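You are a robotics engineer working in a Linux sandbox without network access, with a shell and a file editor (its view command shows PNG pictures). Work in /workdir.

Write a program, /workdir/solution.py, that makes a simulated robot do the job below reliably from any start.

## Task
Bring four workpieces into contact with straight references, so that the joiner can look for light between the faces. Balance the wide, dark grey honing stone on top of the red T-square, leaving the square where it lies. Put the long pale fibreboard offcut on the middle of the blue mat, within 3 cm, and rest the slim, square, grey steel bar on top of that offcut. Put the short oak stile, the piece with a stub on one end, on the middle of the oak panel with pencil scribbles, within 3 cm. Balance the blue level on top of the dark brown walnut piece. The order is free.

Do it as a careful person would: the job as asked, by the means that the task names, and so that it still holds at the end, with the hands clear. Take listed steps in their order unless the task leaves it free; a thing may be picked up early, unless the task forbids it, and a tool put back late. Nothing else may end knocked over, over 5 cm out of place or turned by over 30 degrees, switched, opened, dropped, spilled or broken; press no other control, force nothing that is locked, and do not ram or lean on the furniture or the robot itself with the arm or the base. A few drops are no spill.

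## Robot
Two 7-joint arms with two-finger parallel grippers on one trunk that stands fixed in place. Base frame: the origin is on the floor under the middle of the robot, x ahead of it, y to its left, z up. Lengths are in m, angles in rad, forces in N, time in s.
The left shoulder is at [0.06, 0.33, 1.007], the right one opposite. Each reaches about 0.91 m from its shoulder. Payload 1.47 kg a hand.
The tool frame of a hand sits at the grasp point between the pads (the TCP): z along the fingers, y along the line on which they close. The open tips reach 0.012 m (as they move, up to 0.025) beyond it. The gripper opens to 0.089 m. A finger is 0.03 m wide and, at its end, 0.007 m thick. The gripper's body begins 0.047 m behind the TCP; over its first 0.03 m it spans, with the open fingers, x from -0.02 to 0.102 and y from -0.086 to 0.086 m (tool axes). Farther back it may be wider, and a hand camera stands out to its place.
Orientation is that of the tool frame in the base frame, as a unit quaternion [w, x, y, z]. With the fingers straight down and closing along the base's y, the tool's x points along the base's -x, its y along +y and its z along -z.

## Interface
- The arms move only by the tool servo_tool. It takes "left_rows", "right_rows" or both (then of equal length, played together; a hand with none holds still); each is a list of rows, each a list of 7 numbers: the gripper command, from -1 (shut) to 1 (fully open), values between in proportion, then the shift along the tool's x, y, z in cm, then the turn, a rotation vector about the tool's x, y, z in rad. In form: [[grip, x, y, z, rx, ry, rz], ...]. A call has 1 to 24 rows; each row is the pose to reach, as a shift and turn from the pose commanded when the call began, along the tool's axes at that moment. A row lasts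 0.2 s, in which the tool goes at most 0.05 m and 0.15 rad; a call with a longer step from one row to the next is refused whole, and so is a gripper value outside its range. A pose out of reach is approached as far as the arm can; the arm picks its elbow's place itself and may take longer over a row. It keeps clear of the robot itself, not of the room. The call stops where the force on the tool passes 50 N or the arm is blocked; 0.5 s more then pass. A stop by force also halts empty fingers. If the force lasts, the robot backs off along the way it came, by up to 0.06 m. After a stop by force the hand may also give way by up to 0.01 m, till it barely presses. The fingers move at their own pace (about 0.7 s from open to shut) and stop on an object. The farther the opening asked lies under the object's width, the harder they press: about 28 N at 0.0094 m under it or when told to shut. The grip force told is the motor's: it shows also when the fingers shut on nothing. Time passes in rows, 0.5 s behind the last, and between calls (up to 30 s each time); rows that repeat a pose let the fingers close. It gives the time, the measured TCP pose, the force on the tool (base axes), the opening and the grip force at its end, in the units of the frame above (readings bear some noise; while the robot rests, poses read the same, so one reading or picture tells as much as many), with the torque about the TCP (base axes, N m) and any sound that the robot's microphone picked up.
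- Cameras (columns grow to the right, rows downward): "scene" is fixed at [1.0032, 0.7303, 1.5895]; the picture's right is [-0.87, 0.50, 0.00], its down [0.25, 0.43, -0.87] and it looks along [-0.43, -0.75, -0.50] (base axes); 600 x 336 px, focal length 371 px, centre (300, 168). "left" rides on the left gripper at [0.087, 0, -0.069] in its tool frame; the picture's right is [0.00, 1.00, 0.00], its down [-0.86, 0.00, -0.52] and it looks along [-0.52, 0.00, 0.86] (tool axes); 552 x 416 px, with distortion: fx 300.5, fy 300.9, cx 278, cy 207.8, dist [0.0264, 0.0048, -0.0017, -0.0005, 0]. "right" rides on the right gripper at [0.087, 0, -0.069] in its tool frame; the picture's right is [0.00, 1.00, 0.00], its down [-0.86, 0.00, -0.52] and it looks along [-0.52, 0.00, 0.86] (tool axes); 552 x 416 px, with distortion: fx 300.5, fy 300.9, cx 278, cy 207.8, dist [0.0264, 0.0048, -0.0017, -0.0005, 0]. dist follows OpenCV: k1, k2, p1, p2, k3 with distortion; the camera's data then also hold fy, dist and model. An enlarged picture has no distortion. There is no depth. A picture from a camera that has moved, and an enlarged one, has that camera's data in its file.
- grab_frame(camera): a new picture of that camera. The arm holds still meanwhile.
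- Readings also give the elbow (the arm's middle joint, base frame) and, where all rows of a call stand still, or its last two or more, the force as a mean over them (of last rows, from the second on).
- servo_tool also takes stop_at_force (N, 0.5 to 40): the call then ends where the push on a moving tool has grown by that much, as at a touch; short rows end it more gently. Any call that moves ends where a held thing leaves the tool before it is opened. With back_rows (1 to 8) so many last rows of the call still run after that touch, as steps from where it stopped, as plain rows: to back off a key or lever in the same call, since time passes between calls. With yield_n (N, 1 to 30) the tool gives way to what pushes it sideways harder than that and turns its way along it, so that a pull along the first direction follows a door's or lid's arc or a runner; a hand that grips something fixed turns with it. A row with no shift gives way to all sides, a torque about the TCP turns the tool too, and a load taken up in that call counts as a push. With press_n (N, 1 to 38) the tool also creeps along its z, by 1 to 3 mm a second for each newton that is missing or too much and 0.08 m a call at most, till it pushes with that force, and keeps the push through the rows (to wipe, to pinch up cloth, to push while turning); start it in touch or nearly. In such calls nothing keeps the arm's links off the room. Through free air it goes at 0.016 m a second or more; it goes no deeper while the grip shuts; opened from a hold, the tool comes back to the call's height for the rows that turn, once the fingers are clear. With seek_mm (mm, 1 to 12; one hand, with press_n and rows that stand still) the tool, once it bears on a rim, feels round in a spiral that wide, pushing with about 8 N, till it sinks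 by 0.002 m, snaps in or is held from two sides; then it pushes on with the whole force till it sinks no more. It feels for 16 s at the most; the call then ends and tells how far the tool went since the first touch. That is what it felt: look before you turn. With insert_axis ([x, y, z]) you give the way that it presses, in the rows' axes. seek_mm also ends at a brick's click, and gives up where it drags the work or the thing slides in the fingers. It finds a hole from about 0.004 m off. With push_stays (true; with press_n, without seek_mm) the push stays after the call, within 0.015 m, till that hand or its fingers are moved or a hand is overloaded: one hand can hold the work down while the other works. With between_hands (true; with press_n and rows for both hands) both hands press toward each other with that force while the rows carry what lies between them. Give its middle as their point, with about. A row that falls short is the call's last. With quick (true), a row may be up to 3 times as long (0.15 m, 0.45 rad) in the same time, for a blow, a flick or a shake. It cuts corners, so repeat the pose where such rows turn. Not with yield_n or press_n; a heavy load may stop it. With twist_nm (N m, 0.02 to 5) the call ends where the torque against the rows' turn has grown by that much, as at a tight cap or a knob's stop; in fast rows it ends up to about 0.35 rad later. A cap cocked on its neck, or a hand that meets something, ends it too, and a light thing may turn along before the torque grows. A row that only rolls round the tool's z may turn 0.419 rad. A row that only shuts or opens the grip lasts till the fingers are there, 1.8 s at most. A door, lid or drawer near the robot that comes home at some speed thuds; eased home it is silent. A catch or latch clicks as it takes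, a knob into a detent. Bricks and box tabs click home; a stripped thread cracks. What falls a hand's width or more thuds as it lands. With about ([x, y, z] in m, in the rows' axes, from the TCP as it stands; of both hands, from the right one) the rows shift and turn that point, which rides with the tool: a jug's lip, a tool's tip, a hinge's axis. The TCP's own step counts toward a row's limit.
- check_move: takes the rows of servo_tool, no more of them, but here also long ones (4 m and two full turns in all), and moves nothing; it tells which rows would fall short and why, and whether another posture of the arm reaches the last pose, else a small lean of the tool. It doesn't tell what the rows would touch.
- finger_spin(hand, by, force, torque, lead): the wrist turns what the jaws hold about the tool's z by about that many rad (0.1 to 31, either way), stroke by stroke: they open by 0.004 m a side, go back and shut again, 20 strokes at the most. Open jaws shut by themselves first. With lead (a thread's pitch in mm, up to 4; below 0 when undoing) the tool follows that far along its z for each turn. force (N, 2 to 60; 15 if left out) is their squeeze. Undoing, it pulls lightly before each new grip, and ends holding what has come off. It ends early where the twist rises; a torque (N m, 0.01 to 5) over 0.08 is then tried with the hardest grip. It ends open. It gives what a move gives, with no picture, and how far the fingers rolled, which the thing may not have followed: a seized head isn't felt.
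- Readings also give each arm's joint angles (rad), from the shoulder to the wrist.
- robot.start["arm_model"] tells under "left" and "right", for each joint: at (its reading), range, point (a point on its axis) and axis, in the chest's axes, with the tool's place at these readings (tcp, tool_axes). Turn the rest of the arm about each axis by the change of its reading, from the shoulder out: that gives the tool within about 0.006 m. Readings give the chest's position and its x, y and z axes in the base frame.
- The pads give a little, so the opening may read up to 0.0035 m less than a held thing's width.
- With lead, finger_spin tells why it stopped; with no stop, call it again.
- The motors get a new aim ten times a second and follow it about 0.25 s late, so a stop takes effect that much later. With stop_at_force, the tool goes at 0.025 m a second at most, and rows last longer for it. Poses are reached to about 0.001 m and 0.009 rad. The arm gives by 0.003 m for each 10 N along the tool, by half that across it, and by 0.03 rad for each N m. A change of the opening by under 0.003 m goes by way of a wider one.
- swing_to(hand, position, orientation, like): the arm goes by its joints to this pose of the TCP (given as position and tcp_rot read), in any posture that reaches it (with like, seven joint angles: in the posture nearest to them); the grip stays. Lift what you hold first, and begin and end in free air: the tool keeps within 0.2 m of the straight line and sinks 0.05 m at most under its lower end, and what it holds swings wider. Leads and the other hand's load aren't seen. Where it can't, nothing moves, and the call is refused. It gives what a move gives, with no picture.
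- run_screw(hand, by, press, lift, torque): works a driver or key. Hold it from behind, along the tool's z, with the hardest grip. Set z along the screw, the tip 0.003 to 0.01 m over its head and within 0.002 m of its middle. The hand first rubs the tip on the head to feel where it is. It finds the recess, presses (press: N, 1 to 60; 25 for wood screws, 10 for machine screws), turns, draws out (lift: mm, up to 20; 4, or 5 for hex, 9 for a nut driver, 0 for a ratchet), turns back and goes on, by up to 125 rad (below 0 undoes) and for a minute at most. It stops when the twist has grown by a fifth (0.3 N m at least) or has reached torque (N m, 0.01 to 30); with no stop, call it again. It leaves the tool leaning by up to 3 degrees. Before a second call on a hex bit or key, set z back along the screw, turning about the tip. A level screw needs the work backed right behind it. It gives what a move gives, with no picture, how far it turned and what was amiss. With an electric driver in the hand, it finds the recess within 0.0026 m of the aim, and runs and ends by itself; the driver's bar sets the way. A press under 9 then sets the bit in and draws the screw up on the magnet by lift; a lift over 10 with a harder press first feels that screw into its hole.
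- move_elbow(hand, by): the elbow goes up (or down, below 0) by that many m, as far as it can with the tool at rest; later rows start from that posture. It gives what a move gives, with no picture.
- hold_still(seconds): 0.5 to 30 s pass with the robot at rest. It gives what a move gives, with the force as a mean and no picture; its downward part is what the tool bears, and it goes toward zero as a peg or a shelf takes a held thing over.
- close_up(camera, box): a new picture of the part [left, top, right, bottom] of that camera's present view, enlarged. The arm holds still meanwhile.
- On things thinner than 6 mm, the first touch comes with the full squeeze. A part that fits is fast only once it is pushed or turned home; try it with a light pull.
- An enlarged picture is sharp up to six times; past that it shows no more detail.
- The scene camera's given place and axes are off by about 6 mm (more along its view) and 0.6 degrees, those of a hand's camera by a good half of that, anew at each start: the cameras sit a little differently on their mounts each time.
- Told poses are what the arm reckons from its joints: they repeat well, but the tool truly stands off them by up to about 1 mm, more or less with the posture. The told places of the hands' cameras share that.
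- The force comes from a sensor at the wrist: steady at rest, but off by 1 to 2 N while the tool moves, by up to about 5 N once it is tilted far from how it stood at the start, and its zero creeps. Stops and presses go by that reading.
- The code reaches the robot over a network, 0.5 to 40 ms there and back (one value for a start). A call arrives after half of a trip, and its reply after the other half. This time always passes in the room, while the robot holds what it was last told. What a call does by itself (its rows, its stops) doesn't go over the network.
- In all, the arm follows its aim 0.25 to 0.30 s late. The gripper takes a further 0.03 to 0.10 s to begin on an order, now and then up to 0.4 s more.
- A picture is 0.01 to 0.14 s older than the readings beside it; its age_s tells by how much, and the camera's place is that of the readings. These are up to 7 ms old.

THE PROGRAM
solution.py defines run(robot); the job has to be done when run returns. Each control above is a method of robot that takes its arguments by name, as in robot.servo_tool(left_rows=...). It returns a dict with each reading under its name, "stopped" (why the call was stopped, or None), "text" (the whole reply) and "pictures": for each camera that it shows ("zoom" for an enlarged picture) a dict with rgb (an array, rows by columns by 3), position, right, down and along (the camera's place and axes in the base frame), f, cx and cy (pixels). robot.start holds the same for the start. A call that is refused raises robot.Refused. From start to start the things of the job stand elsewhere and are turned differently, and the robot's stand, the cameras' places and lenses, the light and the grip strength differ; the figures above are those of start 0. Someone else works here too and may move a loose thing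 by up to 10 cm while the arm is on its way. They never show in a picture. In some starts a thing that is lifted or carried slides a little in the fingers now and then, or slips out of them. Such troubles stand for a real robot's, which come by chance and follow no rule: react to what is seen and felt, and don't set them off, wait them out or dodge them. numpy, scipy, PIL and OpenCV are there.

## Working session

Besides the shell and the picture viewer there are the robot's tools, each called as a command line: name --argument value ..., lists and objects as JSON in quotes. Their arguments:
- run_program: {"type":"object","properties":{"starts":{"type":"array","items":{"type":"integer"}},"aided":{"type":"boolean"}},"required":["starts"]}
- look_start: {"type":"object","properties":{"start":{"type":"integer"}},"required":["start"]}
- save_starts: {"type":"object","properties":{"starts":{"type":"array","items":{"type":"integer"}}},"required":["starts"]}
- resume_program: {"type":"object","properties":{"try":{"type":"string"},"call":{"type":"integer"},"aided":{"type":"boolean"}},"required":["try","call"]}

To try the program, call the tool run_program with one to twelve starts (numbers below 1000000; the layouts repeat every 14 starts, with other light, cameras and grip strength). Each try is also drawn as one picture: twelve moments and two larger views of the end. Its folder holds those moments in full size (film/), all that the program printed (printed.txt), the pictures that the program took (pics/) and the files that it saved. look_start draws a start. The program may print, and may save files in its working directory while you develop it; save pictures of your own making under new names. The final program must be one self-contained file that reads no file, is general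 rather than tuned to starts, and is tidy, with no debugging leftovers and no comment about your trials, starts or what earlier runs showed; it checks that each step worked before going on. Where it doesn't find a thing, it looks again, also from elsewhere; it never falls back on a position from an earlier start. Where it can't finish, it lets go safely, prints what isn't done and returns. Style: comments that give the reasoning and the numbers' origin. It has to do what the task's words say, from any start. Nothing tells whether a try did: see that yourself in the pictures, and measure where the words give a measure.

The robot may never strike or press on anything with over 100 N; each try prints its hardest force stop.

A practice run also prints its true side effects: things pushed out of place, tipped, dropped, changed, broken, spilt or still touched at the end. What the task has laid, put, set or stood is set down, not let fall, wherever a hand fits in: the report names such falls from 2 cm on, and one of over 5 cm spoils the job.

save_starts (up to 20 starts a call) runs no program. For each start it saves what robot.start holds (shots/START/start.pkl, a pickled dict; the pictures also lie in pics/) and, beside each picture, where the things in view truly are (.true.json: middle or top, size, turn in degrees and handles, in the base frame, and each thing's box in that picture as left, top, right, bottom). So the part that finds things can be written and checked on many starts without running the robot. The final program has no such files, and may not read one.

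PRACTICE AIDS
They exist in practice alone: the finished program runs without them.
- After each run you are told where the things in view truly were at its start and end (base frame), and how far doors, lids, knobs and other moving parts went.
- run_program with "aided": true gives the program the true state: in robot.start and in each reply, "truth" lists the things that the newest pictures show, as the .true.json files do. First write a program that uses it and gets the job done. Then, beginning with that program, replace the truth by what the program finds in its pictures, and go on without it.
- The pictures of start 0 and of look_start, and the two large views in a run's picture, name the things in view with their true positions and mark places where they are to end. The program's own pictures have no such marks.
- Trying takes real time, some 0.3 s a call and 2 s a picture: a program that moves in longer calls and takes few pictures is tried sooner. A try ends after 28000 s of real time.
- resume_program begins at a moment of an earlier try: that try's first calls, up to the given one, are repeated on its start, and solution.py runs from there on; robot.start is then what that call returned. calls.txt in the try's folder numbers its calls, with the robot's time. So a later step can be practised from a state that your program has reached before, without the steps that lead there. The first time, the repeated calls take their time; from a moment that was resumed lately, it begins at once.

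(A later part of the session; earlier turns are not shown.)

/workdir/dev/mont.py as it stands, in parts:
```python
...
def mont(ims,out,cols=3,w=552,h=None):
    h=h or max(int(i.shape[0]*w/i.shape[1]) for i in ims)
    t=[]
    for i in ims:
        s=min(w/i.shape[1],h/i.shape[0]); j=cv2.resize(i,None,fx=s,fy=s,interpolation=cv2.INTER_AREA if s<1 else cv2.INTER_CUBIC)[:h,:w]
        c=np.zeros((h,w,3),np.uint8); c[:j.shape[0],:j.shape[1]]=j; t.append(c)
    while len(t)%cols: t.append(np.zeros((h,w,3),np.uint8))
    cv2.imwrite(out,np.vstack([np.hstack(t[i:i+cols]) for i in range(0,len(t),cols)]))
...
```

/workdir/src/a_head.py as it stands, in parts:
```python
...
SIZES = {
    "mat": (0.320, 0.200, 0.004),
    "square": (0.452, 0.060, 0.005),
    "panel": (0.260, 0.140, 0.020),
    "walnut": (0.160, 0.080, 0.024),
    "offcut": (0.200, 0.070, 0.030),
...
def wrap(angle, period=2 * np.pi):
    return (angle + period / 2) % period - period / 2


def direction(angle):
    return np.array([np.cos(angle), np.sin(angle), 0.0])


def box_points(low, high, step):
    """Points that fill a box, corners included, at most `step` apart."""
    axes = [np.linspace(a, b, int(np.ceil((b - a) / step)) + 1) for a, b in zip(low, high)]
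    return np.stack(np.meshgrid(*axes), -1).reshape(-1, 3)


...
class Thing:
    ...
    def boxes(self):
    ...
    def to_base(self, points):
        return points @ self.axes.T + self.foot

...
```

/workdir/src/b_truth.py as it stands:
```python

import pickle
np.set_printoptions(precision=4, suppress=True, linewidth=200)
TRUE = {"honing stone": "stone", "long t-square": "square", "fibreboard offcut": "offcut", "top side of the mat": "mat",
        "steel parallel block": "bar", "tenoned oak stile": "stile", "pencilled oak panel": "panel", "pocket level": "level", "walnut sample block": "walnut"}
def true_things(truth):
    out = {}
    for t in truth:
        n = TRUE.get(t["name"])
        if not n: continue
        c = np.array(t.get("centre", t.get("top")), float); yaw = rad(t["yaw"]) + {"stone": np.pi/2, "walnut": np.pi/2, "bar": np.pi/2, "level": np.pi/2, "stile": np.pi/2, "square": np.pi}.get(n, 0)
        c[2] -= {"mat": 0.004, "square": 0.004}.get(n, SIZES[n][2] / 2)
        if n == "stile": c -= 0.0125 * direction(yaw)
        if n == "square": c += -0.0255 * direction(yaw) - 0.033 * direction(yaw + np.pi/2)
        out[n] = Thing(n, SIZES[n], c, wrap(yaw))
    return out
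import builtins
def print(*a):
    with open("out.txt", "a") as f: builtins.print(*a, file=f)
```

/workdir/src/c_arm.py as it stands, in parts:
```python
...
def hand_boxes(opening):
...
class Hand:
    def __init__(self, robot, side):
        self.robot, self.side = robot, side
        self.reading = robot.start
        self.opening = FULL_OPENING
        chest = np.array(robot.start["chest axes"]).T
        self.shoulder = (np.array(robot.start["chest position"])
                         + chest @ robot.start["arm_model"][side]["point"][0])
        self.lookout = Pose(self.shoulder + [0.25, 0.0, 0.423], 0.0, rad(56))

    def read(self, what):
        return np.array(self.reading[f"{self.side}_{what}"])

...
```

run_program --starts '[1,2,3,4,5,6,7,8,9,10,11,12]' --aided true

```text
start 1: the program ran to its end; ended at 146 s after 121 calls; force stops 0; side effects: none; picture: runs/006_start1/film.png
truly, at the start (base frame, m): honing stone middle [0.499, -0.052, 1.05], turned 154.0 degrees; long t-square middle [0.695, -0.19, 1.044], turned -90.0 degrees; fibreboard offcut middle [0.513, 0.311, 1.055], turned -90.0 degrees; top side of the mat top [0.74, 0.25, 1.044], turned -90.0 degrees; steel parallel block middle [0.565, -0.17, 1.051], turned -90.0 degrees; tenoned oak stile middle [0.522, -0.27, 1.055], turned -90.0 degrees; pencilled oak panel middle [0.92, -0.275, 1.05], turned 71.0 degrees; pocket level middle [0.58, -0.37, 1.051], turned -90.0 degrees; walnut sample block middle [0.563, -0.506, 1.052], turned -94.0 degrees; non-slip mat middle [0.74, 0.25, 1.042], turned -90.0 degrees
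truly, at the end (base frame, m): honing stone middle [0.728, -0.216, 1.056], turned 150.0 degrees; long t-square middle [0.695, -0.19, 1.044], turned -90.0 degrees; fibreboard offcut middle [0.737, 0.25, 1.059], turned -15.0 degrees; top side of the mat top [0.74, 0.25, 1.044], turned -90.0 degrees; steel parallel block middle [0.737, 0.249, 1.085], turned -105.0 degrees; tenoned oak stile middle [0.925, -0.276, 1.075], turned -86.0 degrees; pencilled oak panel middle [0.92, -0.275, 1.05], turned 71.0 degrees; pocket level middle [0.561, -0.506, 1.075], turned -94.0 degrees; walnut sample block middle [0.563, -0.506, 1.052], turned -94.0 degrees

start 2: the program ran to its end; ended at 174 s after 129 calls; force stops 0; side effects: none; picture: runs/006_start2/film.png
truly, at the start (base frame, m): honing stone middle [0.54, -0.05, 1.05], turned 20.0 degrees; long t-square middle [0.695, -0.19, 1.044], turned -90.0 degrees; fibreboard offcut middle [0.536, 0.147, 1.055], turned -90.0 degrees; top side of the mat top [0.74, 0.25, 1.044], turned -90.0 degrees; steel parallel block middle [0.565, -0.17, 1.051], turned -90.0 degrees; tenoned oak stile middle [0.522, -0.27, 1.055], turned -90.0 degrees; pencilled oak panel middle [0.933, -0.224, 1.05], turned 56.0 degrees; pocket level middle [0.58, -0.37, 1.051], turned -90.0 degrees; walnut sample block middle [0.716, -0.538, 1.052], turned -105.0 degrees
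truly, at the end (base frame, m): honing stone middle [0.728, -0.216, 1.056], turned -60.0 degrees; long t-square middle [0.695, -0.19, 1.044], turned -90.0 degrees; fibreboard offcut middle [0.741, 0.25, 1.059], turned -15.0 degrees; steel parallel block middle [0.742, 0.251, 1.085], turned -105.0 degrees; tenoned oak stile middle [0.938, -0.223, 1.075], turned -83.0 degrees; pencilled oak panel middle [0.933, -0.224, 1.05], turned 56.0 degrees; pocket level middle [0.715, -0.538, 1.075], turned -105.0 degrees; walnut sample block middle [0.716, -0.538, 1.052], turned -105.0 degrees

start 3: the program ran to its end; ended at 170 s after 127 calls; force stops 0; side effects: none; picture: runs/006_start3/film.png
truly, at the start (base frame, m): honing stone middle [0.512, -0.104, 1.05], turned 8.0 degrees; long t-square middle [0.695, -0.39, 1.044], turned -90.0 degrees; fibreboard offcut middle [0.587, 0.184, 1.055], turned -90.0 degrees; top side of the mat top [0.74, 0.05, 1.044], turned -90.0 degrees; steel parallel block middle [0.565, -0.37, 1.051], turned -90.0 degrees; tenoned oak stile middle [0.523, -0.47, 1.055], turned -90.0 degrees; pencilled oak panel middle [0.949, -0.341, 1.05], turned 149.0 degrees; pocket level middle [0.58, -0.57, 1.051], turned -90.0 degrees; walnut sample block middle [0.506, -0.718, 1.052], turned -21.0 degrees; pale pencil middle [0.517, 0.31, 1.043], turned -75.0 degrees; non-slip mat middle [0.74, 0.05, 1.042], turned -90.0 degrees
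truly, at the end (base frame, m): honing stone middle [0.728, -0.415, 1.056], turned -75.0 degrees; long t-square middle [0.695, -0.39, 1.044], turned -90.0 degrees; fibreboard offcut middle [0.74, 0.05, 1.059], turned -120.0 degrees; top side of the mat top [0.74, 0.05, 1.044], turned -90.0 degrees; steel parallel block middle [0.741, 0.051, 1.085], turned -30.0 degrees; tenoned oak stile middle [0.953, -0.341, 1.075], turned -91.0 degrees; pencilled oak panel middle [0.949, -0.341, 1.05], turned 149.0 degrees; pocket level middle [0.506, -0.717, 1.075], turned 159.0 degrees; walnut sample block middle [0.506, -0.718, 1.052], turned -21.0 degrees; pale pencil middle [0.517, 0.31, 1.043], turned -75.0 degrees

start 4: the program ran to its end; ended at 150 s after 112 calls; force stops 0; side effects: none; picture: runs/006_start4/film.png
truly, at the start (base frame, m): honing stone middle [0.511, 0.009, 1.05], turned 29.0 degrees; long t-square middle [0.695, -0.19, 1.044], turned -90.0 degrees; fibreboard offcut middle [0.58, 0.265, 1.055], turned -90.0 degrees; top side of the mat top [0.74, 0.25, 1.044], turned -90.0 degrees; steel parallel block middle [0.565, -0.17, 1.051], turned -90.0 degrees; tenoned oak stile middle [0.522, -0.27, 1.055], turned -90.0 degrees; pencilled oak panel middle [0.958, -0.294, 1.05], turned 98.0 degrees; pocket level middle [0.58, -0.37, 1.051], turned -90.0 degrees; walnut sample block middle [0.58, -0.48, 1.052], turned -90.0 degrees
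truly, at the end (base frame, m): honing stone middle [0.729, -0.215, 1.056], turned -60.0 degrees; long t-square middle [0.695, -0.19, 1.044], turned -90.0 degrees; fibreboard offcut middle [0.741, 0.25, 1.059], turned -15.0 degrees; top side of the mat top [0.74, 0.25, 1.044], turned -90.0 degrees; steel parallel block middle [0.74, 0.249, 1.085], turned -105.0 degrees; tenoned oak stile middle [0.963, -0.294, 1.075], turned -88.0 degrees; pencilled oak panel middle [0.958, -0.294, 1.05], turned 98.0 degrees; pocket level middle [0.579, -0.48, 1.075], turned -90.0 degrees; walnut sample block middle [0.58, -0.48, 1.052], turned -90.0 degrees

start 5: the program ran to its end; ended at 178 s after 127 calls; force stops 0; side effects: none; picture: runs/006_start5/film.png
truly, at the start (base frame, m): honing stone middle [0.552, 0.119, 1.05], turned -1.0 degrees; long t-square middle [0.745, -0.04, 1.044], turned -90.0 degrees; fibreboard offcut middle [0.598, 0.468, 1.055], turned -90.0 degrees; top side of the mat top [0.79, 0.4, 1.044], turned -90.0 degrees; steel parallel block middle [0.615, -0.02, 1.051], turned -90.0 degrees; tenoned oak stile middle [0.573, -0.12, 1.055], turned -90.0 degrees; pencilled oak panel middle [0.986, -0.098, 1.05], turned -45.0 degrees; pocket level middle [0.63, -0.22, 1.051], turned -90.0 degrees; walnut sample block middle [0.702, -0.356, 1.052], turned -96.0 degrees
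truly, at the end (base frame, m): honing stone middle [0.779, -0.065, 1.056], turned -60.0 degrees; long t-square middle [0.745, -0.04, 1.044], turned -90.0 degrees; fibreboard offcut middle [0.79, 0.401, 1.059], turned -165.0 degrees; top side of the mat top [0.79, 0.4, 1.044], turned -90.0 degrees; steel parallel block middle [0.789, 0.401, 1.085], turned -75.0 degrees; tenoned oak stile middle [0.941, -0.109, 1.075], turned -76.0 degrees; pencilled oak panel middle [0.986, -0.098, 1.05], turned -45.0 degrees; pocket level middle [0.702, -0.356, 1.075], turned -96.0 degrees; walnut sample block middle [0.702, -0.356, 1.052], turned -96.0 degrees

start 6: the program ran to its end; ended at 161 s after 120 calls; force stops 0; side effects: none; picture: runs/006_start6/film.png
truly, at the start (base frame, m): honing stone middle [0.521, 0.227, 1.05], turned 106.0 degrees; long t-square middle [0.695, 0.11, 1.044], turned -90.0 degrees; fibreboard offcut middle [0.547, 0.412, 1.055], turned -90.0 degrees; top side of the mat top [0.74, 0.55, 1.044], turned -90.0 degrees; steel parallel block middle [0.565, 0.13, 1.051], turned -90.0 degrees; tenoned oak stile middle [0.523, 0.03, 1.055], turned -90.0 degrees; pencilled oak panel middle [0.94, 0.271, 1.05], turned 93.0 degrees; pocket level middle [0.58, -0.07, 1.051], turned -90.0 degrees; walnut sample block middle [0.678, -0.225, 1.052], turned -83.0 degrees
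truly, at the end (base frame, m): honing stone middle [0.728, 0.084, 1.056], turned 90.0 degrees; long t-square middle [0.695, 0.11, 1.044], turned -90.0 degrees; fibreboard offcut middle [0.74, 0.549, 1.059], turned -135.0 degrees; top side of the mat top [0.74, 0.55, 1.044], turned -90.0 degrees; steel parallel block middle [0.74, 0.548, 1.085], turned -45.0 degrees; tenoned oak stile middle [0.944, 0.27, 1.075], turned -94.0 degrees; pencilled oak panel middle [0.94, 0.271, 1.05], turned 93.0 degrees; pocket level middle [0.678, -0.225, 1.075], turned -83.0 degrees; walnut sample block middle [0.678, -0.225, 1.052], turned -83.0 degrees

start 7: the program crashed; ended at 6 s after 4 calls; force stops 0; side effects: none; picture: runs/006_start7/film.png
truly, at the start (base frame, m): honing stone middle [0.536, 0.51, 1.05], turned -85.0 degrees; long t-square middle [0.695, 0.21, 1.044], turned -90.0 degrees; fibreboard offcut middle [0.526, 0.661, 1.055], turned -90.0 degrees; top side of the mat top [0.74, 0.65, 1.044], turned -90.0 degrees; steel parallel block middle [0.565, 0.23, 1.051], turned -90.0 degrees; tenoned oak stile middle [0.523, 0.13, 1.055], turned -90.0 degrees; pencilled oak panel middle [0.893, 0.337, 1.05], turned -91.0 degrees; pocket level middle [0.58, 0.03, 1.051], turned -90.0 degrees; walnut sample block middle [0.508, -0.133, 1.052], turned 45.0 degrees
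truly, at the end (base frame, m): honing stone middle [0.536, 0.51, 1.05], turned -85.0 degrees; long t-square middle [0.695, 0.21, 1.044], turned -90.0 degrees; fibreboard offcut middle [0.526, 0.661, 1.055], turned -90.0 degrees; top side of the mat top [0.74, 0.65, 1.044], turned -90.0 degrees; steel parallel block middle [0.565, 0.23, 1.051], turned -90.0 degrees; tenoned oak stile middle [0.523, 0.13, 1.055], turned -90.0 degrees; pencilled oak panel middle [0.893, 0.337, 1.05], turned -91.0 degrees; pocket level middle [0.58, 0.03, 1.051], turned -90.0 degrees; walnut sample block middle [0.508, -0.133, 1.052], turned 45.0 degrees
Traceback (most recent call last):
  File "solution.py", line 444, in run
    hand.unfold()
    ~~~~~~~~~~~^^
  File "solution.py", line 257, in unfold
    self.withdraw()
    ~~~~~~~~~~~~~^^
  File "solution.py", line 260, in withdraw
    self.move(self.lookout)
    ~~~~~~~~~^^^^^^^^^^^^^^
  File "solution.py", line 239, in move
    raise Setback(f"the {self.side} hand fell short")
<run_path>.Setback: the left hand fell short

start 8: the program ran to its end; ended at 148 s after 112 calls; force stops 0; side effects: none; picture: runs/006_start8/film.png
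truly, at the start (base frame, m): honing stone middle [0.498, 0.34, 1.05], turned -122.0 degrees; long t-square middle [0.695, 0.21, 1.044], turned -90.0 degrees; fibreboard offcut middle [0.474, 0.605, 1.055], turned -90.0 degrees; top side of the mat top [0.74, 0.65, 1.044], turned -90.0 degrees; steel parallel block middle [0.565, 0.23, 1.051], turned -90.0 degrees; tenoned oak stile middle [0.523, 0.13, 1.055], turned -90.0 degrees; pencilled oak panel middle [0.885, 0.093, 1.05], turned 99.0 degrees; pocket level middle [0.58, 0.03, 1.051], turned -90.0 degrees; walnut sample block middle [0.507, -0.087, 1.052], turned 153.0 degrees
truly, at the end (base frame, m): honing stone middle [0.728, 0.185, 1.056], turned -105.0 degrees; long t-square middle [0.695, 0.21, 1.044], turned -90.0 degrees; fibreboard offcut middle [0.74, 0.65, 1.059], turned -135.0 degrees; top side of the mat top [0.74, 0.65, 1.044], turned -90.0 degrees; steel parallel block middle [0.74, 0.65, 1.085], turned -45.0 degrees; tenoned oak stile middle [0.889, 0.092, 1.075], turned -106.0 degrees; pencilled oak panel middle [0.885, 0.093, 1.05], turned 99.0 degrees; pocket level middle [0.507, -0.088, 1.075], turned -27.0 degrees; walnut sample block middle [0.507, -0.087, 1.052], turned 153.0 degrees

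start 9: the program ran to its end; ended at 136 s after 109 calls; force stops 0; side effects: none; picture: runs/006_start9/film.png
truly, at the start (base frame, m): honing stone middle [0.58, -0.17, 1.05], turned -90.0 degrees; long t-square middle [0.695, -0.29, 1.044], turned -90.0 degrees; fibreboard offcut middle [0.577, 0.14, 1.055], turned -90.0 degrees; top side of the mat top [0.74, 0.15, 1.044], turned -90.0 degrees; steel parallel block middle [0.565, -0.27, 1.051], turned -90.0 degrees; tenoned oak stile middle [0.522, -0.37, 1.055], turned -90.0 degrees; pencilled oak panel middle [0.921, -0.153, 1.05], turned 77.0 degrees; pocket level middle [0.58, -0.47, 1.051], turned -90.0 degrees; walnut sample block middle [0.522, -0.606, 1.052], turned -82.0 degrees
truly, at the end (base frame, m): honing stone middle [0.729, -0.316, 1.056], turned -90.0 degrees; long t-square middle [0.695, -0.29, 1.044], turned -90.0 degrees; fibreboard offcut middle [0.739, 0.15, 1.059], turned -45.0 degrees; top side of the mat top [0.74, 0.15, 1.044], turned -90.0 degrees; steel parallel block middle [0.739, 0.15, 1.085], turned -60.0 degrees; tenoned oak stile middle [0.925, -0.152, 1.075], turned -78.0 degrees; pencilled oak panel middle [0.921, -0.153, 1.05], turned 77.0 degrees; pocket level middle [0.522, -0.606, 1.075], turned -82.0 degrees; walnut sample block middle [0.522, -0.606, 1.052], turned -82.0 degrees; pale pencil middle [0.517, 0.41, 1.043], turned -75.0 degrees

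start 10: the program ran to its end; ended at 153 s after 112 calls; force stops 0; side effects: none; picture: runs/006_start10/film.png
truly, at the start (base frame, m): honing stone middle [0.52, -0.03, 1.05], turned -149.0 degrees; long t-square middle [0.695, -0.19, 1.044], turned -90.0 degrees; fibreboard offcut middle [0.578, 0.292, 1.055], turned -90.0 degrees; top side of the mat top [0.74, 0.25, 1.044], turned -90.0 degrees; steel parallel block middle [0.565, -0.17, 1.051], turned -90.0 degrees; tenoned oak stile middle [0.522, -0.27, 1.055], turned -90.0 degrees; pencilled oak panel middle [0.956, -0.322, 1.05], turned -120.0 degrees; pocket level middle [0.58, -0.37, 1.051], turned -90.0 degrees; walnut sample block middle [0.611, -0.531, 1.052], turned -120.0 degrees; non-slip mat middle [0.74, 0.25, 1.042], turned -90.0 degrees
truly, at the end (base frame, m): honing stone middle [0.728, -0.216, 1.056], turned -90.0 degrees; long t-square middle [0.695, -0.19, 1.044], turned -90.0 degrees; fibreboard offcut middle [0.733, 0.251, 1.059], turned -17.0 degrees; top side of the mat top [0.74, 0.25, 1.044], turned -90.0 degrees; steel parallel block middle [0.733, 0.251, 1.085], turned -107.0 degrees; tenoned oak stile middle [0.961, -0.323, 1.075], turned -90.0 degrees; pencilled oak panel middle [0.956, -0.322, 1.05], turned -120.0 degrees; pocket level middle [0.611, -0.531, 1.075], turned -120.0 degrees; walnut sample block middle [0.611, -0.531, 1.052], turned -120.0 degrees
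truly, parts that move: blue tool case lid turns from 0 (shut) to 105 (open) degrees: -0 at the start, -0 to -0 on the way, -0 at the end

start 11: the program ran to its end; ended at 152 s after 112 calls; force stops 0; side effects: none; picture: runs/006_start11/film.png
truly, at the start (base frame, m): honing stone middle [0.519, 0.114, 1.05], turned 164.0 degrees; long t-square middle [0.695, -0.09, 1.044], turned -90.0 degrees; fibreboard offcut middle [0.591, 0.297, 1.055], turned -90.0 degrees; top side of the mat top [0.74, 0.35, 1.044], turned -90.0 degrees; steel parallel block middle [0.565, -0.07, 1.051], turned -90.0 degrees; tenoned oak stile middle [0.523, -0.17, 1.055], turned -90.0 degrees; pencilled oak panel middle [0.938, -0.308, 1.05], turned -161.0 degrees; pocket level middle [0.58, -0.27, 1.051], turned -90.0 degrees; walnut sample block middle [0.631, -0.43, 1.052], turned 68.0 degrees
truly, at the end (base frame, m): honing stone middle [0.728, -0.115, 1.056], turned 135.0 degrees; long t-square middle [0.695, -0.09, 1.044], turned -90.0 degrees; fibreboard offcut middle [0.738, 0.35, 1.059], turned -14.0 degrees; steel parallel block middle [0.738, 0.35, 1.085], turned -105.0 degrees; tenoned oak stile middle [0.942, -0.307, 1.075], turned -88.0 degrees; pencilled oak panel middle [0.938, -0.308, 1.05], turned -161.0 degrees; pocket level middle [0.632, -0.429, 1.075], turned -112.0 degrees; walnut sample block middle [0.631, -0.43, 1.052], turned 68.0 degrees

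start 12: the program ran to its end; ended at 149 s after 113 calls; force stops 0; side effects: none; picture: runs/006_start12/film.png
truly, at the start (base frame, m): honing stone middle [0.507, -0.157, 1.05], turned 54.0 degrees; long t-square middle [0.695, -0.29, 1.044], turned -90.0 degrees; fibreboard offcut middle [0.512, 0.114, 1.055], turned -90.0 degrees; top side of the mat top [0.74, 0.15, 1.044], turned -90.0 degrees; steel parallel block middle [0.565, -0.27, 1.051], turned -90.0 degrees; tenoned oak stile middle [0.522, -0.37, 1.055], turned -90.0 degrees; pencilled oak panel middle [0.948, -0.373, 1.05], turned -32.0 degrees; pocket level middle [0.58, -0.47, 1.051], turned -90.0 degrees; walnut sample block middle [0.536, -0.594, 1.052], turned 164.0 degrees; non-slip mat middle [0.74, 0.15, 1.042], turned -90.0 degrees
truly, at the end (base frame, m): honing stone middle [0.727, -0.315, 1.056], turned 60.0 degrees; long t-square middle [0.695, -0.29, 1.044], turned -90.0 degrees; fibreboard offcut middle [0.74, 0.149, 1.059], turned -45.0 degrees; top side of the mat top [0.74, 0.15, 1.044], turned -90.0 degrees; steel parallel block middle [0.739, 0.149, 1.085], turned -60.0 degrees; tenoned oak stile middle [0.952, -0.373, 1.075], turned -92.0 degrees; pencilled oak panel middle [0.948, -0.373, 1.05], turned -32.0 degrees; pocket level middle [0.536, -0.595, 1.075], turned -16.0 degrees; walnut sample block middle [0.536, -0.594, 1.052], turned 164.0 degrees; pale pencil middle [0.517, 0.41, 1.043], turned -75.0 degrees
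```

```bash
cd /workdir; grep -H -E "SETBACK|NO PLAN" runs/006*/out.txt | cut -c1-260; cat > dev/dist.py <<'EOF'
import sys,pickle,glob
exec(open('src/a_head.py').read()); exec(open('src/b_truth.py').read().split('import builtins')[0])
np.set_printoptions(precision=1)
for d in sorted(glob.glob(sys.argv[1])):
    try: log=pickle.load(open(d+'/log.pkl','rb'))
    except Exception: continue
    last={}; inhand=None
    for i,rec in enumerate(log):
        for r in rec:
            T=true_things(r['truth']); raw={TRUE.get(t['name']):t for t in r['truth']}
            held=None
            if r['shut']:
                held=min(T,key=lambda n:np.linalg.norm(T[n].foot+[0,0,.025]-r['point']))
                y=r['axes'][:,1]; h=np.arctan2(y[0],-y[1]); v=T[held].foot-r['point']
                rel=np.array([v@direction(h),v[2]])*1000
                if inhand and inhand[0]==held and (np.abs(rel-inhand[1]).max()>2.5 or raw[held]['tilt']%90>1 and raw[held]['tilt']%90<89): print(d,i,'slide',held,inhand[1],rel,raw[held]['tilt'],raw[held]['foot_top_z'])
                inhand=(held,rel,i)
            for n,t in T.items():
                if n in last and n!=held and not (inhand and inhand[0]==n and i-inhand[2]<=1) and np.linalg.norm(t.foot-last[n].foot)>.004:
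                    print(d,i,r['t'],'moved',n,(t.foot-last[n].foot)*1000,round(np.degrees(wrap(t.yaw-last[n].yaw))),'hand',(r['point']-last[n].foot)*1000)
                last[n]=t
EOF
python3 dev/dist.py 'runs/00[56]*'; grep -h " lean " runs/006_start{2,3,5,8}/out.txt | cut -c1-80
```

```text
runs/006_start1/out.txt:SETBACK the stile has been moved
runs/006_start2/out.txt:SETBACK the right hand was stopped: stopped in row 13 (right hand): the held thing left the tool; the commanded pose is now the measured one
runs/006_start3/out.txt:SETBACK the right hand was stopped: stopped in row 2 (right hand): the held thing left the tool; the commanded pose is now the measured one
runs/006_start5/out.txt:SETBACK the right hand was stopped: stopped in row 3 (right hand): the held thing left the tool; the commanded pose is now the measured one
runs/006_start6/out.txt:SETBACK the stile has been moved
runs/006_start1 2 17.8 moved stile [ 61.  -12.6   0. ] -2 hand [-29.3   0.5  72.4]
runs/006_start1 3 6.6 moved stile [34.  -5.3  0. ] -3 hand [-260.3  613.2  389.2]
runs/006_start10 16 slide stone [ -0.3 -30.5] [  0.4 -33.2] 1 [1.08, 1.102]
runs/006_start10 22 slide offcut [  0.3 -26.9] [ -7.  -49.1] 0 [1.044, 1.074]
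runs/006_start10 28 slide bar [ -0.2 -35.5] [ -0.2 -37.4] 93 [1.084, 1.115]
runs/006_start12 10 slide level [ -0.2 -28.2] [ -0.3 -31.7] 90 [1.08, 1.103]
runs/006_start2 7 slide stile [ 29.6 -29.4] [ 31.3 -28.3] 95 [1.078, 1.118]
runs/006_start2 8 slide stile [ 31.3 -28.3] [ 31.  -28.4] 94 [1.079, 1.117]
runs/006_start2 20 slide stone [  1.  -36.9] [  0.7 -36.8] 3 [1.102, 1.128]
runs/006_start2 26 slide offcut [ -0.  -25.9] [  0.3 -28.5] 0 [1.068, 1.1]
runs/006_start3 13 slide level [  1.8 -76. ] [ -0.4 -32.4] 90 [1.083, 1.105]
runs/006_start3 20 slide stone [  0.7 -29.7] [ -0.5 -34.3] 2 [1.077, 1.102]
runs/006_start5 4 slide stile [ 30.4 -28.4] [ 30.3 -34.3] 86 [1.072, 1.111]
runs/006_start5 13 slide level [  4.3 -75.8] [  0.1 -31.5] 90 [1.084, 1.107]
runs/006_start5 32 slide bar [  0.1 -36.8] [ -0.1 -39. ] 93 [1.085, 1.115]
runs/006_start6 2 20.3 moved stile [ 55.  -20.4   0. ] 2 hand [-29.1   0.   72. ]
runs/006_start6 3 25.5 moved stile [ 36. -13.   0.] 0 hand [-255.3  320.   389.4]
stile right lean 60 back 0.030 open 0.072 pick 0 place 7 cost 1.71 [0.   0.   0.
stile right lean 60 back 0.030 open 0.072 pick -5 place 7 cost 1.74 [0.   0.   0
level right lean 30 back 0.000 open 0.060 pick 0 place -15 cost 0.33 [0.    0.  
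stone right lean 20 back 0.000 open 0.077 pick 110 place 30 cost 1.05 [0.    0. 
offcut left lean 20 back 0.000 open 0.089 pick -90 place -15 cost 0.96 [0.    0.
bar left lean 40 back 0.000 open 0.056 pick 0 place -15 cost 0.65 [0.   0.   0.0
stile right lean 60 back 0.030 open 0.072 pick 0 place -1 cost 1.98 [0.   0.   0
level right lean 20 back 0.000 open 0.060 pick 0 place -111 cost 0.72 [0.    0. 
level right lean 20 back 0.000 open 0.060 pick 1 place -111 cost 0.73 [0.    0. 
stone right lean 20 back 0.000 open 0.077 pick 98 place 15 cost 1.02 [0.    0.  
offcut right lean 50 back 0.000 open 0.089 pick 90 place 60 cost 1.26 [0.    0. 
bar right lean 50 back 0.000 open 0.056 pick 0 place 60 cost 1.19 [0.   0.   0.0
stile right lean 60 back 0.030 open 0.072 pick 0 place 14 cost 9.99 [-0.0485 -0.
level right lean 20 back 0.000 open 0.060 pick 0 place -6 cost 0.15 [0.    0.   
level right lean 20 back 0.000 open 0.060 pick 10 place -6 cost 0.18 [0.    0.  
stone right lean 40 back 0.000 open 0.077 pick 89 place 30 cost 1.16 [0.    0.  
offcut left lean 30 back 0.000 open 0.089 pick 90 place 15 cost 1.21 [0.    0.  
bar left lean 40 back 0.000 open 0.056 pick 0 place 15 cost 0.60 [0.   0.   0.03
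stile left lean 60 back 0.015 open 0.072 pick 0 place -16 cost 1.42 [ 0.   -0.  
level right lean 20 back 0.000 open 0.060 pick 0 place 63 cost 0.43 [0.    0.   
stone left lean 20 back 0.000 open 0.077 pick -32 place -15 cost 0.64 [0.    0. 
offcut left lean 40 back 0.000 open 0.089 pick 90 place 45 cost 1.12 [0.    0.  
bar left lean 40 back 0.000 open 0.056 pick 0 place 45 cost 0.67 [0.   0.   0.03
```

```bash
cd /workdir; python3 -c "
import pickle
for i in range(20):
    d=pickle.load(open(f'shots/{i}/start.pkl','rb')); print(i,d['left_joint angles'],d['right_joint angles'])
"; grep -A4 "^offcut" runs/006_start10/out.txt | cut -c1-150
cat > dev/m1.py <<'EOF'
import pickle,sys; sys.path.insert(0,'dev'); from mont import mont
L=lambda s:pickle.load(open(f'runs/006_start{s}/log.pkl','rb'))
ims=[]
for s,i,k in [(3,0,0),(5,0,1),(8,0,0),(8,4,0),(9,10,0),(11,16,0),(4,19,0),(4,22,0),(12,28,0)]:
    ims.append(L(s)[i][k]['pic']['rgb'][...,::-1])
mont(ims,'dev/m.png',3,552)
EOF
python3 dev/m1.py
```

```text
0 [0.712, -0.113, 0.089, 1.241, 0.01, 2.014, -2.337] [1.168, -0.398, -0.447, 1.62, -0.178, 1.881, -2.445]
1 [0.838, -0.234, -0.206, 1.518, -0.049, 1.848, -2.517] [1.026, -0.351, -0.218, 1.26, -0.098, 2.222, -2.381]
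2 [0.712, -0.197, 0.073, 1.415, 0.016, 1.923, -2.353] [1.251, -0.588, -0.428, 1.499, -0.283, 2.169, -2.416]
3 [0.347, 0.206, 0.319, 1.03, -0.066, 1.916, -2.505] [1.314, -0.628, -0.436, 1.501, -0.312, 2.196, -2.375]
4 [0.681, -0.171, 0.045, 1.182, 0.009, 2.129, -2.41] [0.785, -0.318, -0.089, 1.215, -0.035, 2.244, -2.463]
5 [0.744, -0.347, -0.056, 1.332, -0.017, 2.155, -2.461] [0.784, -0.19, -0.15, 1.482, -0.03, 1.848, -2.513]
6 [0.887, -0.401, -0.147, 1.21, -0.08, 2.327, -2.443] [0.714, -0.199, 0.068, 1.405, 0.014, 1.934, -2.356]
7 [-0.826, -0.431, -0.222, 1.597, -0.099, 1.965, 2.075] [0.833, -0.038, 0.073, 1.323, 0.003, 1.857, -2.234]
8 [1.033, -0.435, -0.211, 1.293, -0.115, 2.267, -2.374] [0.745, -0.059, 0.12, 1.278, 0.009, 1.923, -2.272]
9 [0.679, -0.182, 0.075, 1.293, 0.016, 2.032, -2.382] [0.887, -0.393, -0.129, 1.461, -0.058, 2.072, -2.402]
10 [0.742, -0.182, -0.113, 1.477, -0.021, 1.847, -2.517] [1.239, -0.524, -0.471, 1.686, -0.244, 1.922, -2.403]
11 [0.726, -0.211, 0.042, 1.377, 0.01, 1.974, -2.368] [1.126, -0.264, -0.435, 1.442, -0.117, 1.936, -2.478]
12 [0.742, 0.3, -0.161, 0.887, 0.052, 1.958, -2.531] [1.007, -0.403, -0.201, 1.192, -0.11, 2.344, -2.396]
13 [0.276, 0.206, 0.407, 1.033, -0.086, 1.916, -2.496] [0.977, -0.426, -0.185, 1.33, -0.098, 2.227, -2.393]
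14 [-0.698, -0.124, 0.065, 1.415, 0.007, 1.848, 2.506] [1.215, -0.499, -0.463, 1.674, -0.229, 1.913, -2.417]
15 [0.74, -0.271, 0.003, 1.429, 0.003, 1.984, -2.395] [0.881, -0.321, -0.129, 1.321, -0.049, 2.138, -2.41]
16 [0.686, -0.225, 0.101, 1.517, 0.023, 1.848, -2.351] [1.319, -0.511, -0.487, 1.429, -0.279, 2.154, -2.412]
17 [0.623, -0.026, 0.072, 1.311, 0.002, 1.857, -2.447] [1.306, -0.714, -0.415, 1.63, -0.323, 2.159, -2.342]
18 [0.66, -0.122, 0.136, 1.269, 0.019, 1.993, -2.339] [1.319, -0.405, -0.536, 1.52, -0.222, 1.965, -2.409]
19 [1.353, -0.452, -0.532, 1.445, -0.257, 2.075, -2.405] [1.105, -0.29, -0.41, 1.546, -0.12, 1.859, -2.464]
offcut left lean 20 back 0.000 open 0.089 pick -90 place -15 cost 1.06 [0.    0.    0.004]
   closed 0.0698 21.8 [ 0.7 -0.2  0.1] [-0.0003  0.0005  0.0003]
   lifted 0.0698 [ 0.4 -0.2 -4.6] [ 0.03  0.05 -0.03]
   arrived 0.0698 [-3.9  0.2  2.8] [ 0.1   0.1  -0.23]
   down True [-0.0001 -0.001   0.0227] [-0.3  0.6  0.4] [ 0.735  0.754 -1.183  1.093  0.862  1.372 -0.511] stopped in row 3 (left hand): the force on 
```

View /workdir/dev/m.png

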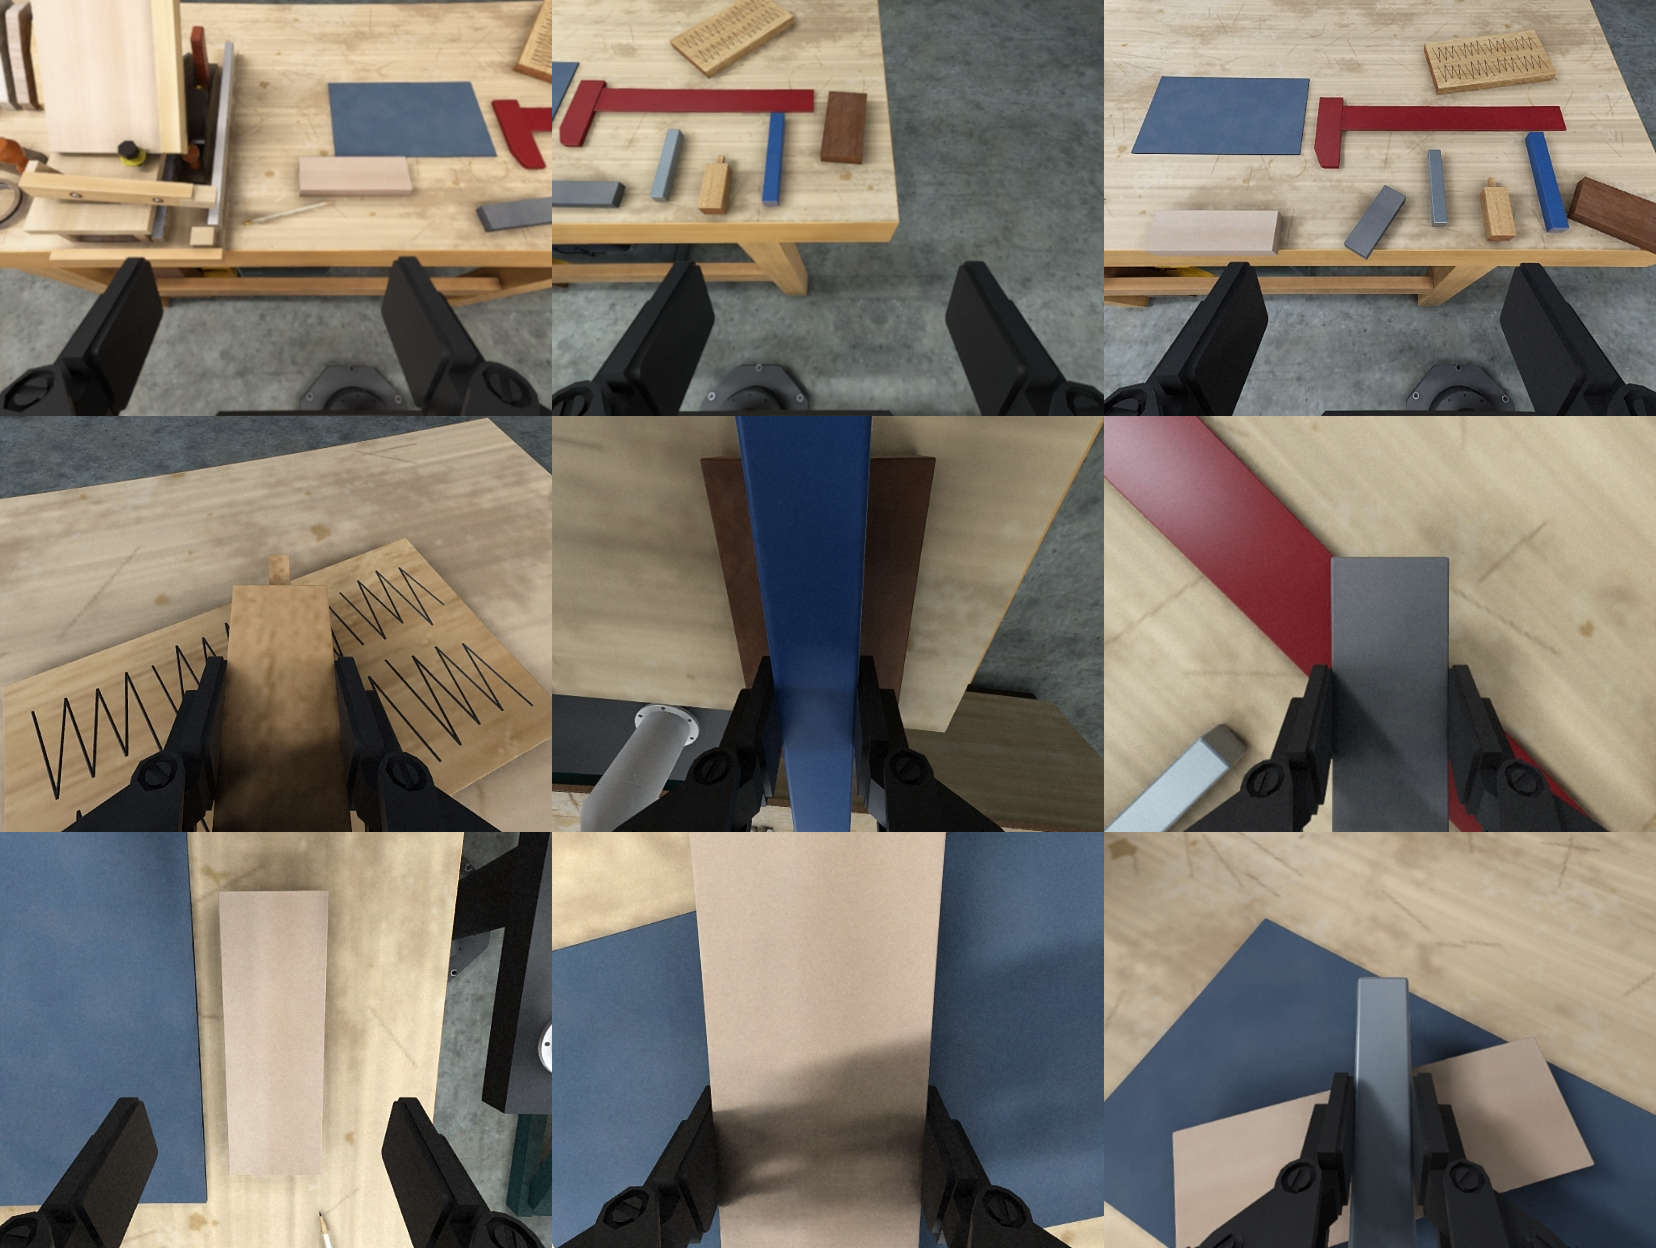

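```bash
cd /workdir; cat > dev/col.py <<'EOF'
import sys,pickle,glob,collections
exec(open('src/a_head.py').read()); exec(open('src/b_truth.py').read().split('import builtins')[0]); exec(open('src/c_arm.py').read())
np.set_printoptions(precision=3)
def proj(c,P):
    v=P-c['position']; d=np.maximum(v@c['along'],.005); return np.stack([c['cx']+c['f']*(v@c['right'])/d,c['cy']+c['fy']*(v@c['down'])/d],-1)
def fill(m,c,P,val): cv2.fillConvexPoly(m,cv2.convexHull(np.clip(proj(c,P),-9000,9000).round().astype('i4')),val)
S=collections.defaultdict(list); names=list(SIZES)
for d in sorted(glob.glob('runs/00[56]*/log.pkl')):
    log=pickle.load(open(d,'rb')); B=collections.defaultdict(list); T={}
    for i,rec in enumerate(log):
        for r in rec:
            c=r['pic']; K=np.array([[c['f'],0,c['cx']],[0,c['fy'],c['cy']],[0,0,1]]); im=cv2.undistort(c['rgb'],K,c['dist'])
            l=np.log(cv2.GaussianBlur(im.astype('f4'),(0,0),1)+8); F=np.dstack([l.mean(2),l[...,0]-l[...,1],l[...,1]-l[...,2]])
            T.update(true_things(r['truth'])); m=np.zeros(im.shape[:2],np.uint8); y=T['square'].foot[1]
            fill(m,c,box_points((.5,y-.3,1.04),(1.05,y+.65,1.04),2),20)
            for n in sorted(T,key=lambda n:T[n].top):
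                t=T[n]
                for b in t.boxes(): fill(m,c,t.to_base(box_points(*b,1)),30+names.index(n))
                b=t.boxes()[0]; b[0,2]=b[1,2]; fill(m,c,t.to_base(box_points(*b,1)),1+names.index(n))
            for b in hand_boxes(r['width'])[:8]: fill(m,c,box_points(*b,1)@r['axes'].T+r['point'],0)
            er=lambda k,s=7:cv2.erode((m==k).astype('u1'),np.ones((s,s)))>0
            if er(20).sum()<1000: continue
            b=np.median(F[er(20)],0); B[r['side']].append(b); kind='far' if r['point'][2]>1.4 else 'near'
            S['bench',kind].append(np.percentile(F[er(20)]-b,[50,10,90],axis=0))
            for k,n in enumerate(names):
                if er(k+1).sum()>30: S[n,kind].append(np.percentile(F[er(k+1)]-b,[50,10,90],axis=0))
                if er(k+30,5).sum()>30: S[n,'side'].append(np.percentile(F[er(k+30,5)]-b,[50,10,90],axis=0))
    if d[-9] in '0123': print(d[5:16],*[f'{s} {np.mean(v,0)} sd {np.std(v,0)}' for s,v in B.items()])
np.set_printoptions(precision=2)
for k in sorted(S):
    v=np.array(S[k]); print(k,len(v),'med',np.round(np.median(v[:,0],0),3),'lo',np.percentile(v[:,0],2,0),'hi',np.percentile(v[:,0],98,0),'within',np.median(v[:,2]-v[:,1],0)/2.56)
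EOF
python3 dev/col.py
```

```text
005_start0/ left [5.09  0.063 0.158] sd [0.073 0.004 0.003] right [5.255 0.063 0.117] sd [0.051 0.003 0.005]
006_start1/ left [5.218 0.043 0.157] sd [0.057 0.004 0.005] right [5.257 0.113 0.184] sd [0.056 0.005 0.006]
006_start10 left [5.255 0.114 0.193] sd [0.085 0.005 0.004] right [4.998 0.063 0.169] sd [0.061 0.004 0.005]
006_start11 left [5.24  0.092 0.187] sd [0.067 0.006 0.005] right [5.188 0.065 0.164] sd [0.05  0.004 0.005]
006_start12 left [5.231 0.076 0.144] sd [0.061 0.004 0.003] right [5.092 0.096 0.165] sd [0.077 0.006 0.006]
006_start2/ left [5.264 0.104 0.153] sd [0.082 0.007 0.006] right [5.237 0.101 0.172] sd [0.071 0.004 0.005]
006_start3/ left [5.249 0.114 0.2  ] sd [0.022 0.001 0.002] right [5.307 0.117 0.191] sd [0.076 0.011 0.01 ]
('bar', 'far') 124 med [-0.34 -0.16 -0.23] lo [-2.69 -0.19 -0.26] hi [-0.15 -0.1  -0.16] within [0.02 0.01 0.01]
('bar', 'near') 154 med [-0.24 -0.18 -0.24] lo [-0.68 -0.2  -0.26] hi [ 0.12 -0.11 -0.18] within [0.14 0.02 0.02]
('bar', 'side') 170 med [-0.7  -0.07 -0.1 ] lo [-3.1  -0.12 -0.19] hi [-0.2   0.01  0.01] within [0.16 0.02 0.03]
('bench', 'far') 154 med [0. 0. 0.] lo [-0.  0.  0.] hi [0. 0. 0.] within [0.08 0.01 0.02]
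('bench', 'near') 313 med [0. 0. 0.] lo [-0.  0.  0.] hi [0. 0. 0.] within [0.18 0.01 0.02]
('level', 'far') 93 med [-0.85 -0.66 -0.69] lo [-3.12 -0.7  -0.71] hi [-0.65 -0.08 -0.18] within [0.03 0.03 0.01]
('level', 'near') 109 med [-0.81 -0.59 -0.68] lo [-0.98 -0.7  -0.71] hi [-0.63 -0.5  -0.61] within [0.1  0.08 0.04]
('level', 'side') 83 med [-0.94 -0.36 -0.55] lo [-1.33 -0.57 -0.72] hi [-0.45  0.   -0.02] within [0.11 0.1  0.07]
('mat', 'far') 141 med [-0.58 -0.28 -0.37] lo [-1.86 -0.29 -0.38] hi [-0.53 -0.23 -0.33] within [0.06 0.01 0.01]
('mat', 'near') 111 med [-0.63 -0.28 -0.36] lo [-3.17 -0.31 -0.38] hi [-0.44 -0.07 -0.14] within [0.19 0.02 0.02]
('mat', 'side') 12 med [ 0.01 -0.01 -0.02] lo [-0.92 -0.29 -0.37] hi [0.13 0.   0.01] within [0.11 0.01 0.02]
('offcut', 'far') 118 med [ 0.01  0.01 -0.07] lo [-3.22 -0.07 -0.15] hi [ 0.05  0.02 -0.05] within [0.03 0.01 0.01]
('offcut', 'near') 100 med [-0.03  0.01 -0.06] lo [-0.29 -0.01 -0.08] hi [ 0.12  0.03 -0.05] within [0.13 0.01 0.01]
('offcut', 'side') 151 med [-0.43  0.05 -0.01] lo [-3.12 -0.06 -0.17] hi [-0.25  0.09  0.09] within [0.09 0.01 0.01]
('panel', 'far') 154 med [-0.27  0.09  0.15] lo [-3.13 -0.07 -0.14] hi [-0.18  0.11  0.16] within [0.11 0.02 0.02]
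('panel', 'near') 58 med [-0.24  0.08  0.13] lo [-3.13 -0.08 -0.16] hi [-0.04  0.11  0.17] within [0.26 0.03 0.04]
('panel', 'side') 214 med [-0.48  0.13  0.2 ] lo [-2.76 -0.03 -0.08] hi [-0.16  0.3   0.28] within [0.11 0.03 0.04]
('square', 'far') 154 med [-1.15  1.15 -0.29] lo [-1.19  0.77 -0.32] hi [-0.8   1.22 -0.23] within [0.11 0.14 0.04]
('square', 'near') 182 med [-1.02  0.96 -0.27] lo [-3.11 -0.07 -0.31] hi [-0.72  1.16 -0.12] within [0.3  0.23 0.04]
('square', 'side') 306 med [-0.96  0.8  -0.22] lo [-3.12 -0.1  -0.25] hi [-0.26  1.1   0.02] within [0.16 0.23 0.06]
('stile', 'far') 122 med [-0.2   0.11  0.17] lo [-3.24 -0.08 -0.18] hi [-0.12  0.18  0.25] within [0.03 0.01 0.01]
('stile', 'near') 72 med [-0.19  0.12  0.17] lo [-0.53  0.1   0.16] hi [-0.09  0.13  0.19] within [0.23 0.02 0.03]
('stile', 'side') 209 med [-0.73  0.26  0.27] lo [-3.13 -0.11 -0.19] hi [0.03 0.33 0.33] within [0.12 0.05 0.04]
('stone', 'far') 138 med [-0.48 -0.12 -0.21] lo [-1.57 -0.14 -0.22] hi [-0.38 -0.1  -0.18] within [0.04 0.01 0.01]
('stone', 'near') 113 med [-0.49 -0.13 -0.22] lo [-2.96 -0.14 -0.23] hi [-0.35 -0.1  -0.18] within [0.09 0.01 0.01]
('stone', 'side') 153 med [-0.83 -0.07 -0.17] lo [-2.96 -0.11 -0.24] hi [-0.58  0.47 -0.06] within [0.12 0.02 0.03]
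('walnut', 'far') 90 med [-1.08  0.28  0.11] lo [-1.3   0.24  0.07] hi [-0.76  0.31  0.14] within [0.08 0.02 0.03]
('walnut', 'near') 95 med [-0.86  0.24  0.06] lo [-3.13 -0.1  -0.17] hi [-0.65  0.27  0.12] within [0.22 0.06 0.04]
('walnut', 'side') 150 med [-1.18  0.31  0.17] lo [-3.18 -0.12 -0.19] hi [-0.63  0.35  0.25] within [0.18 0.06 0.05]
```

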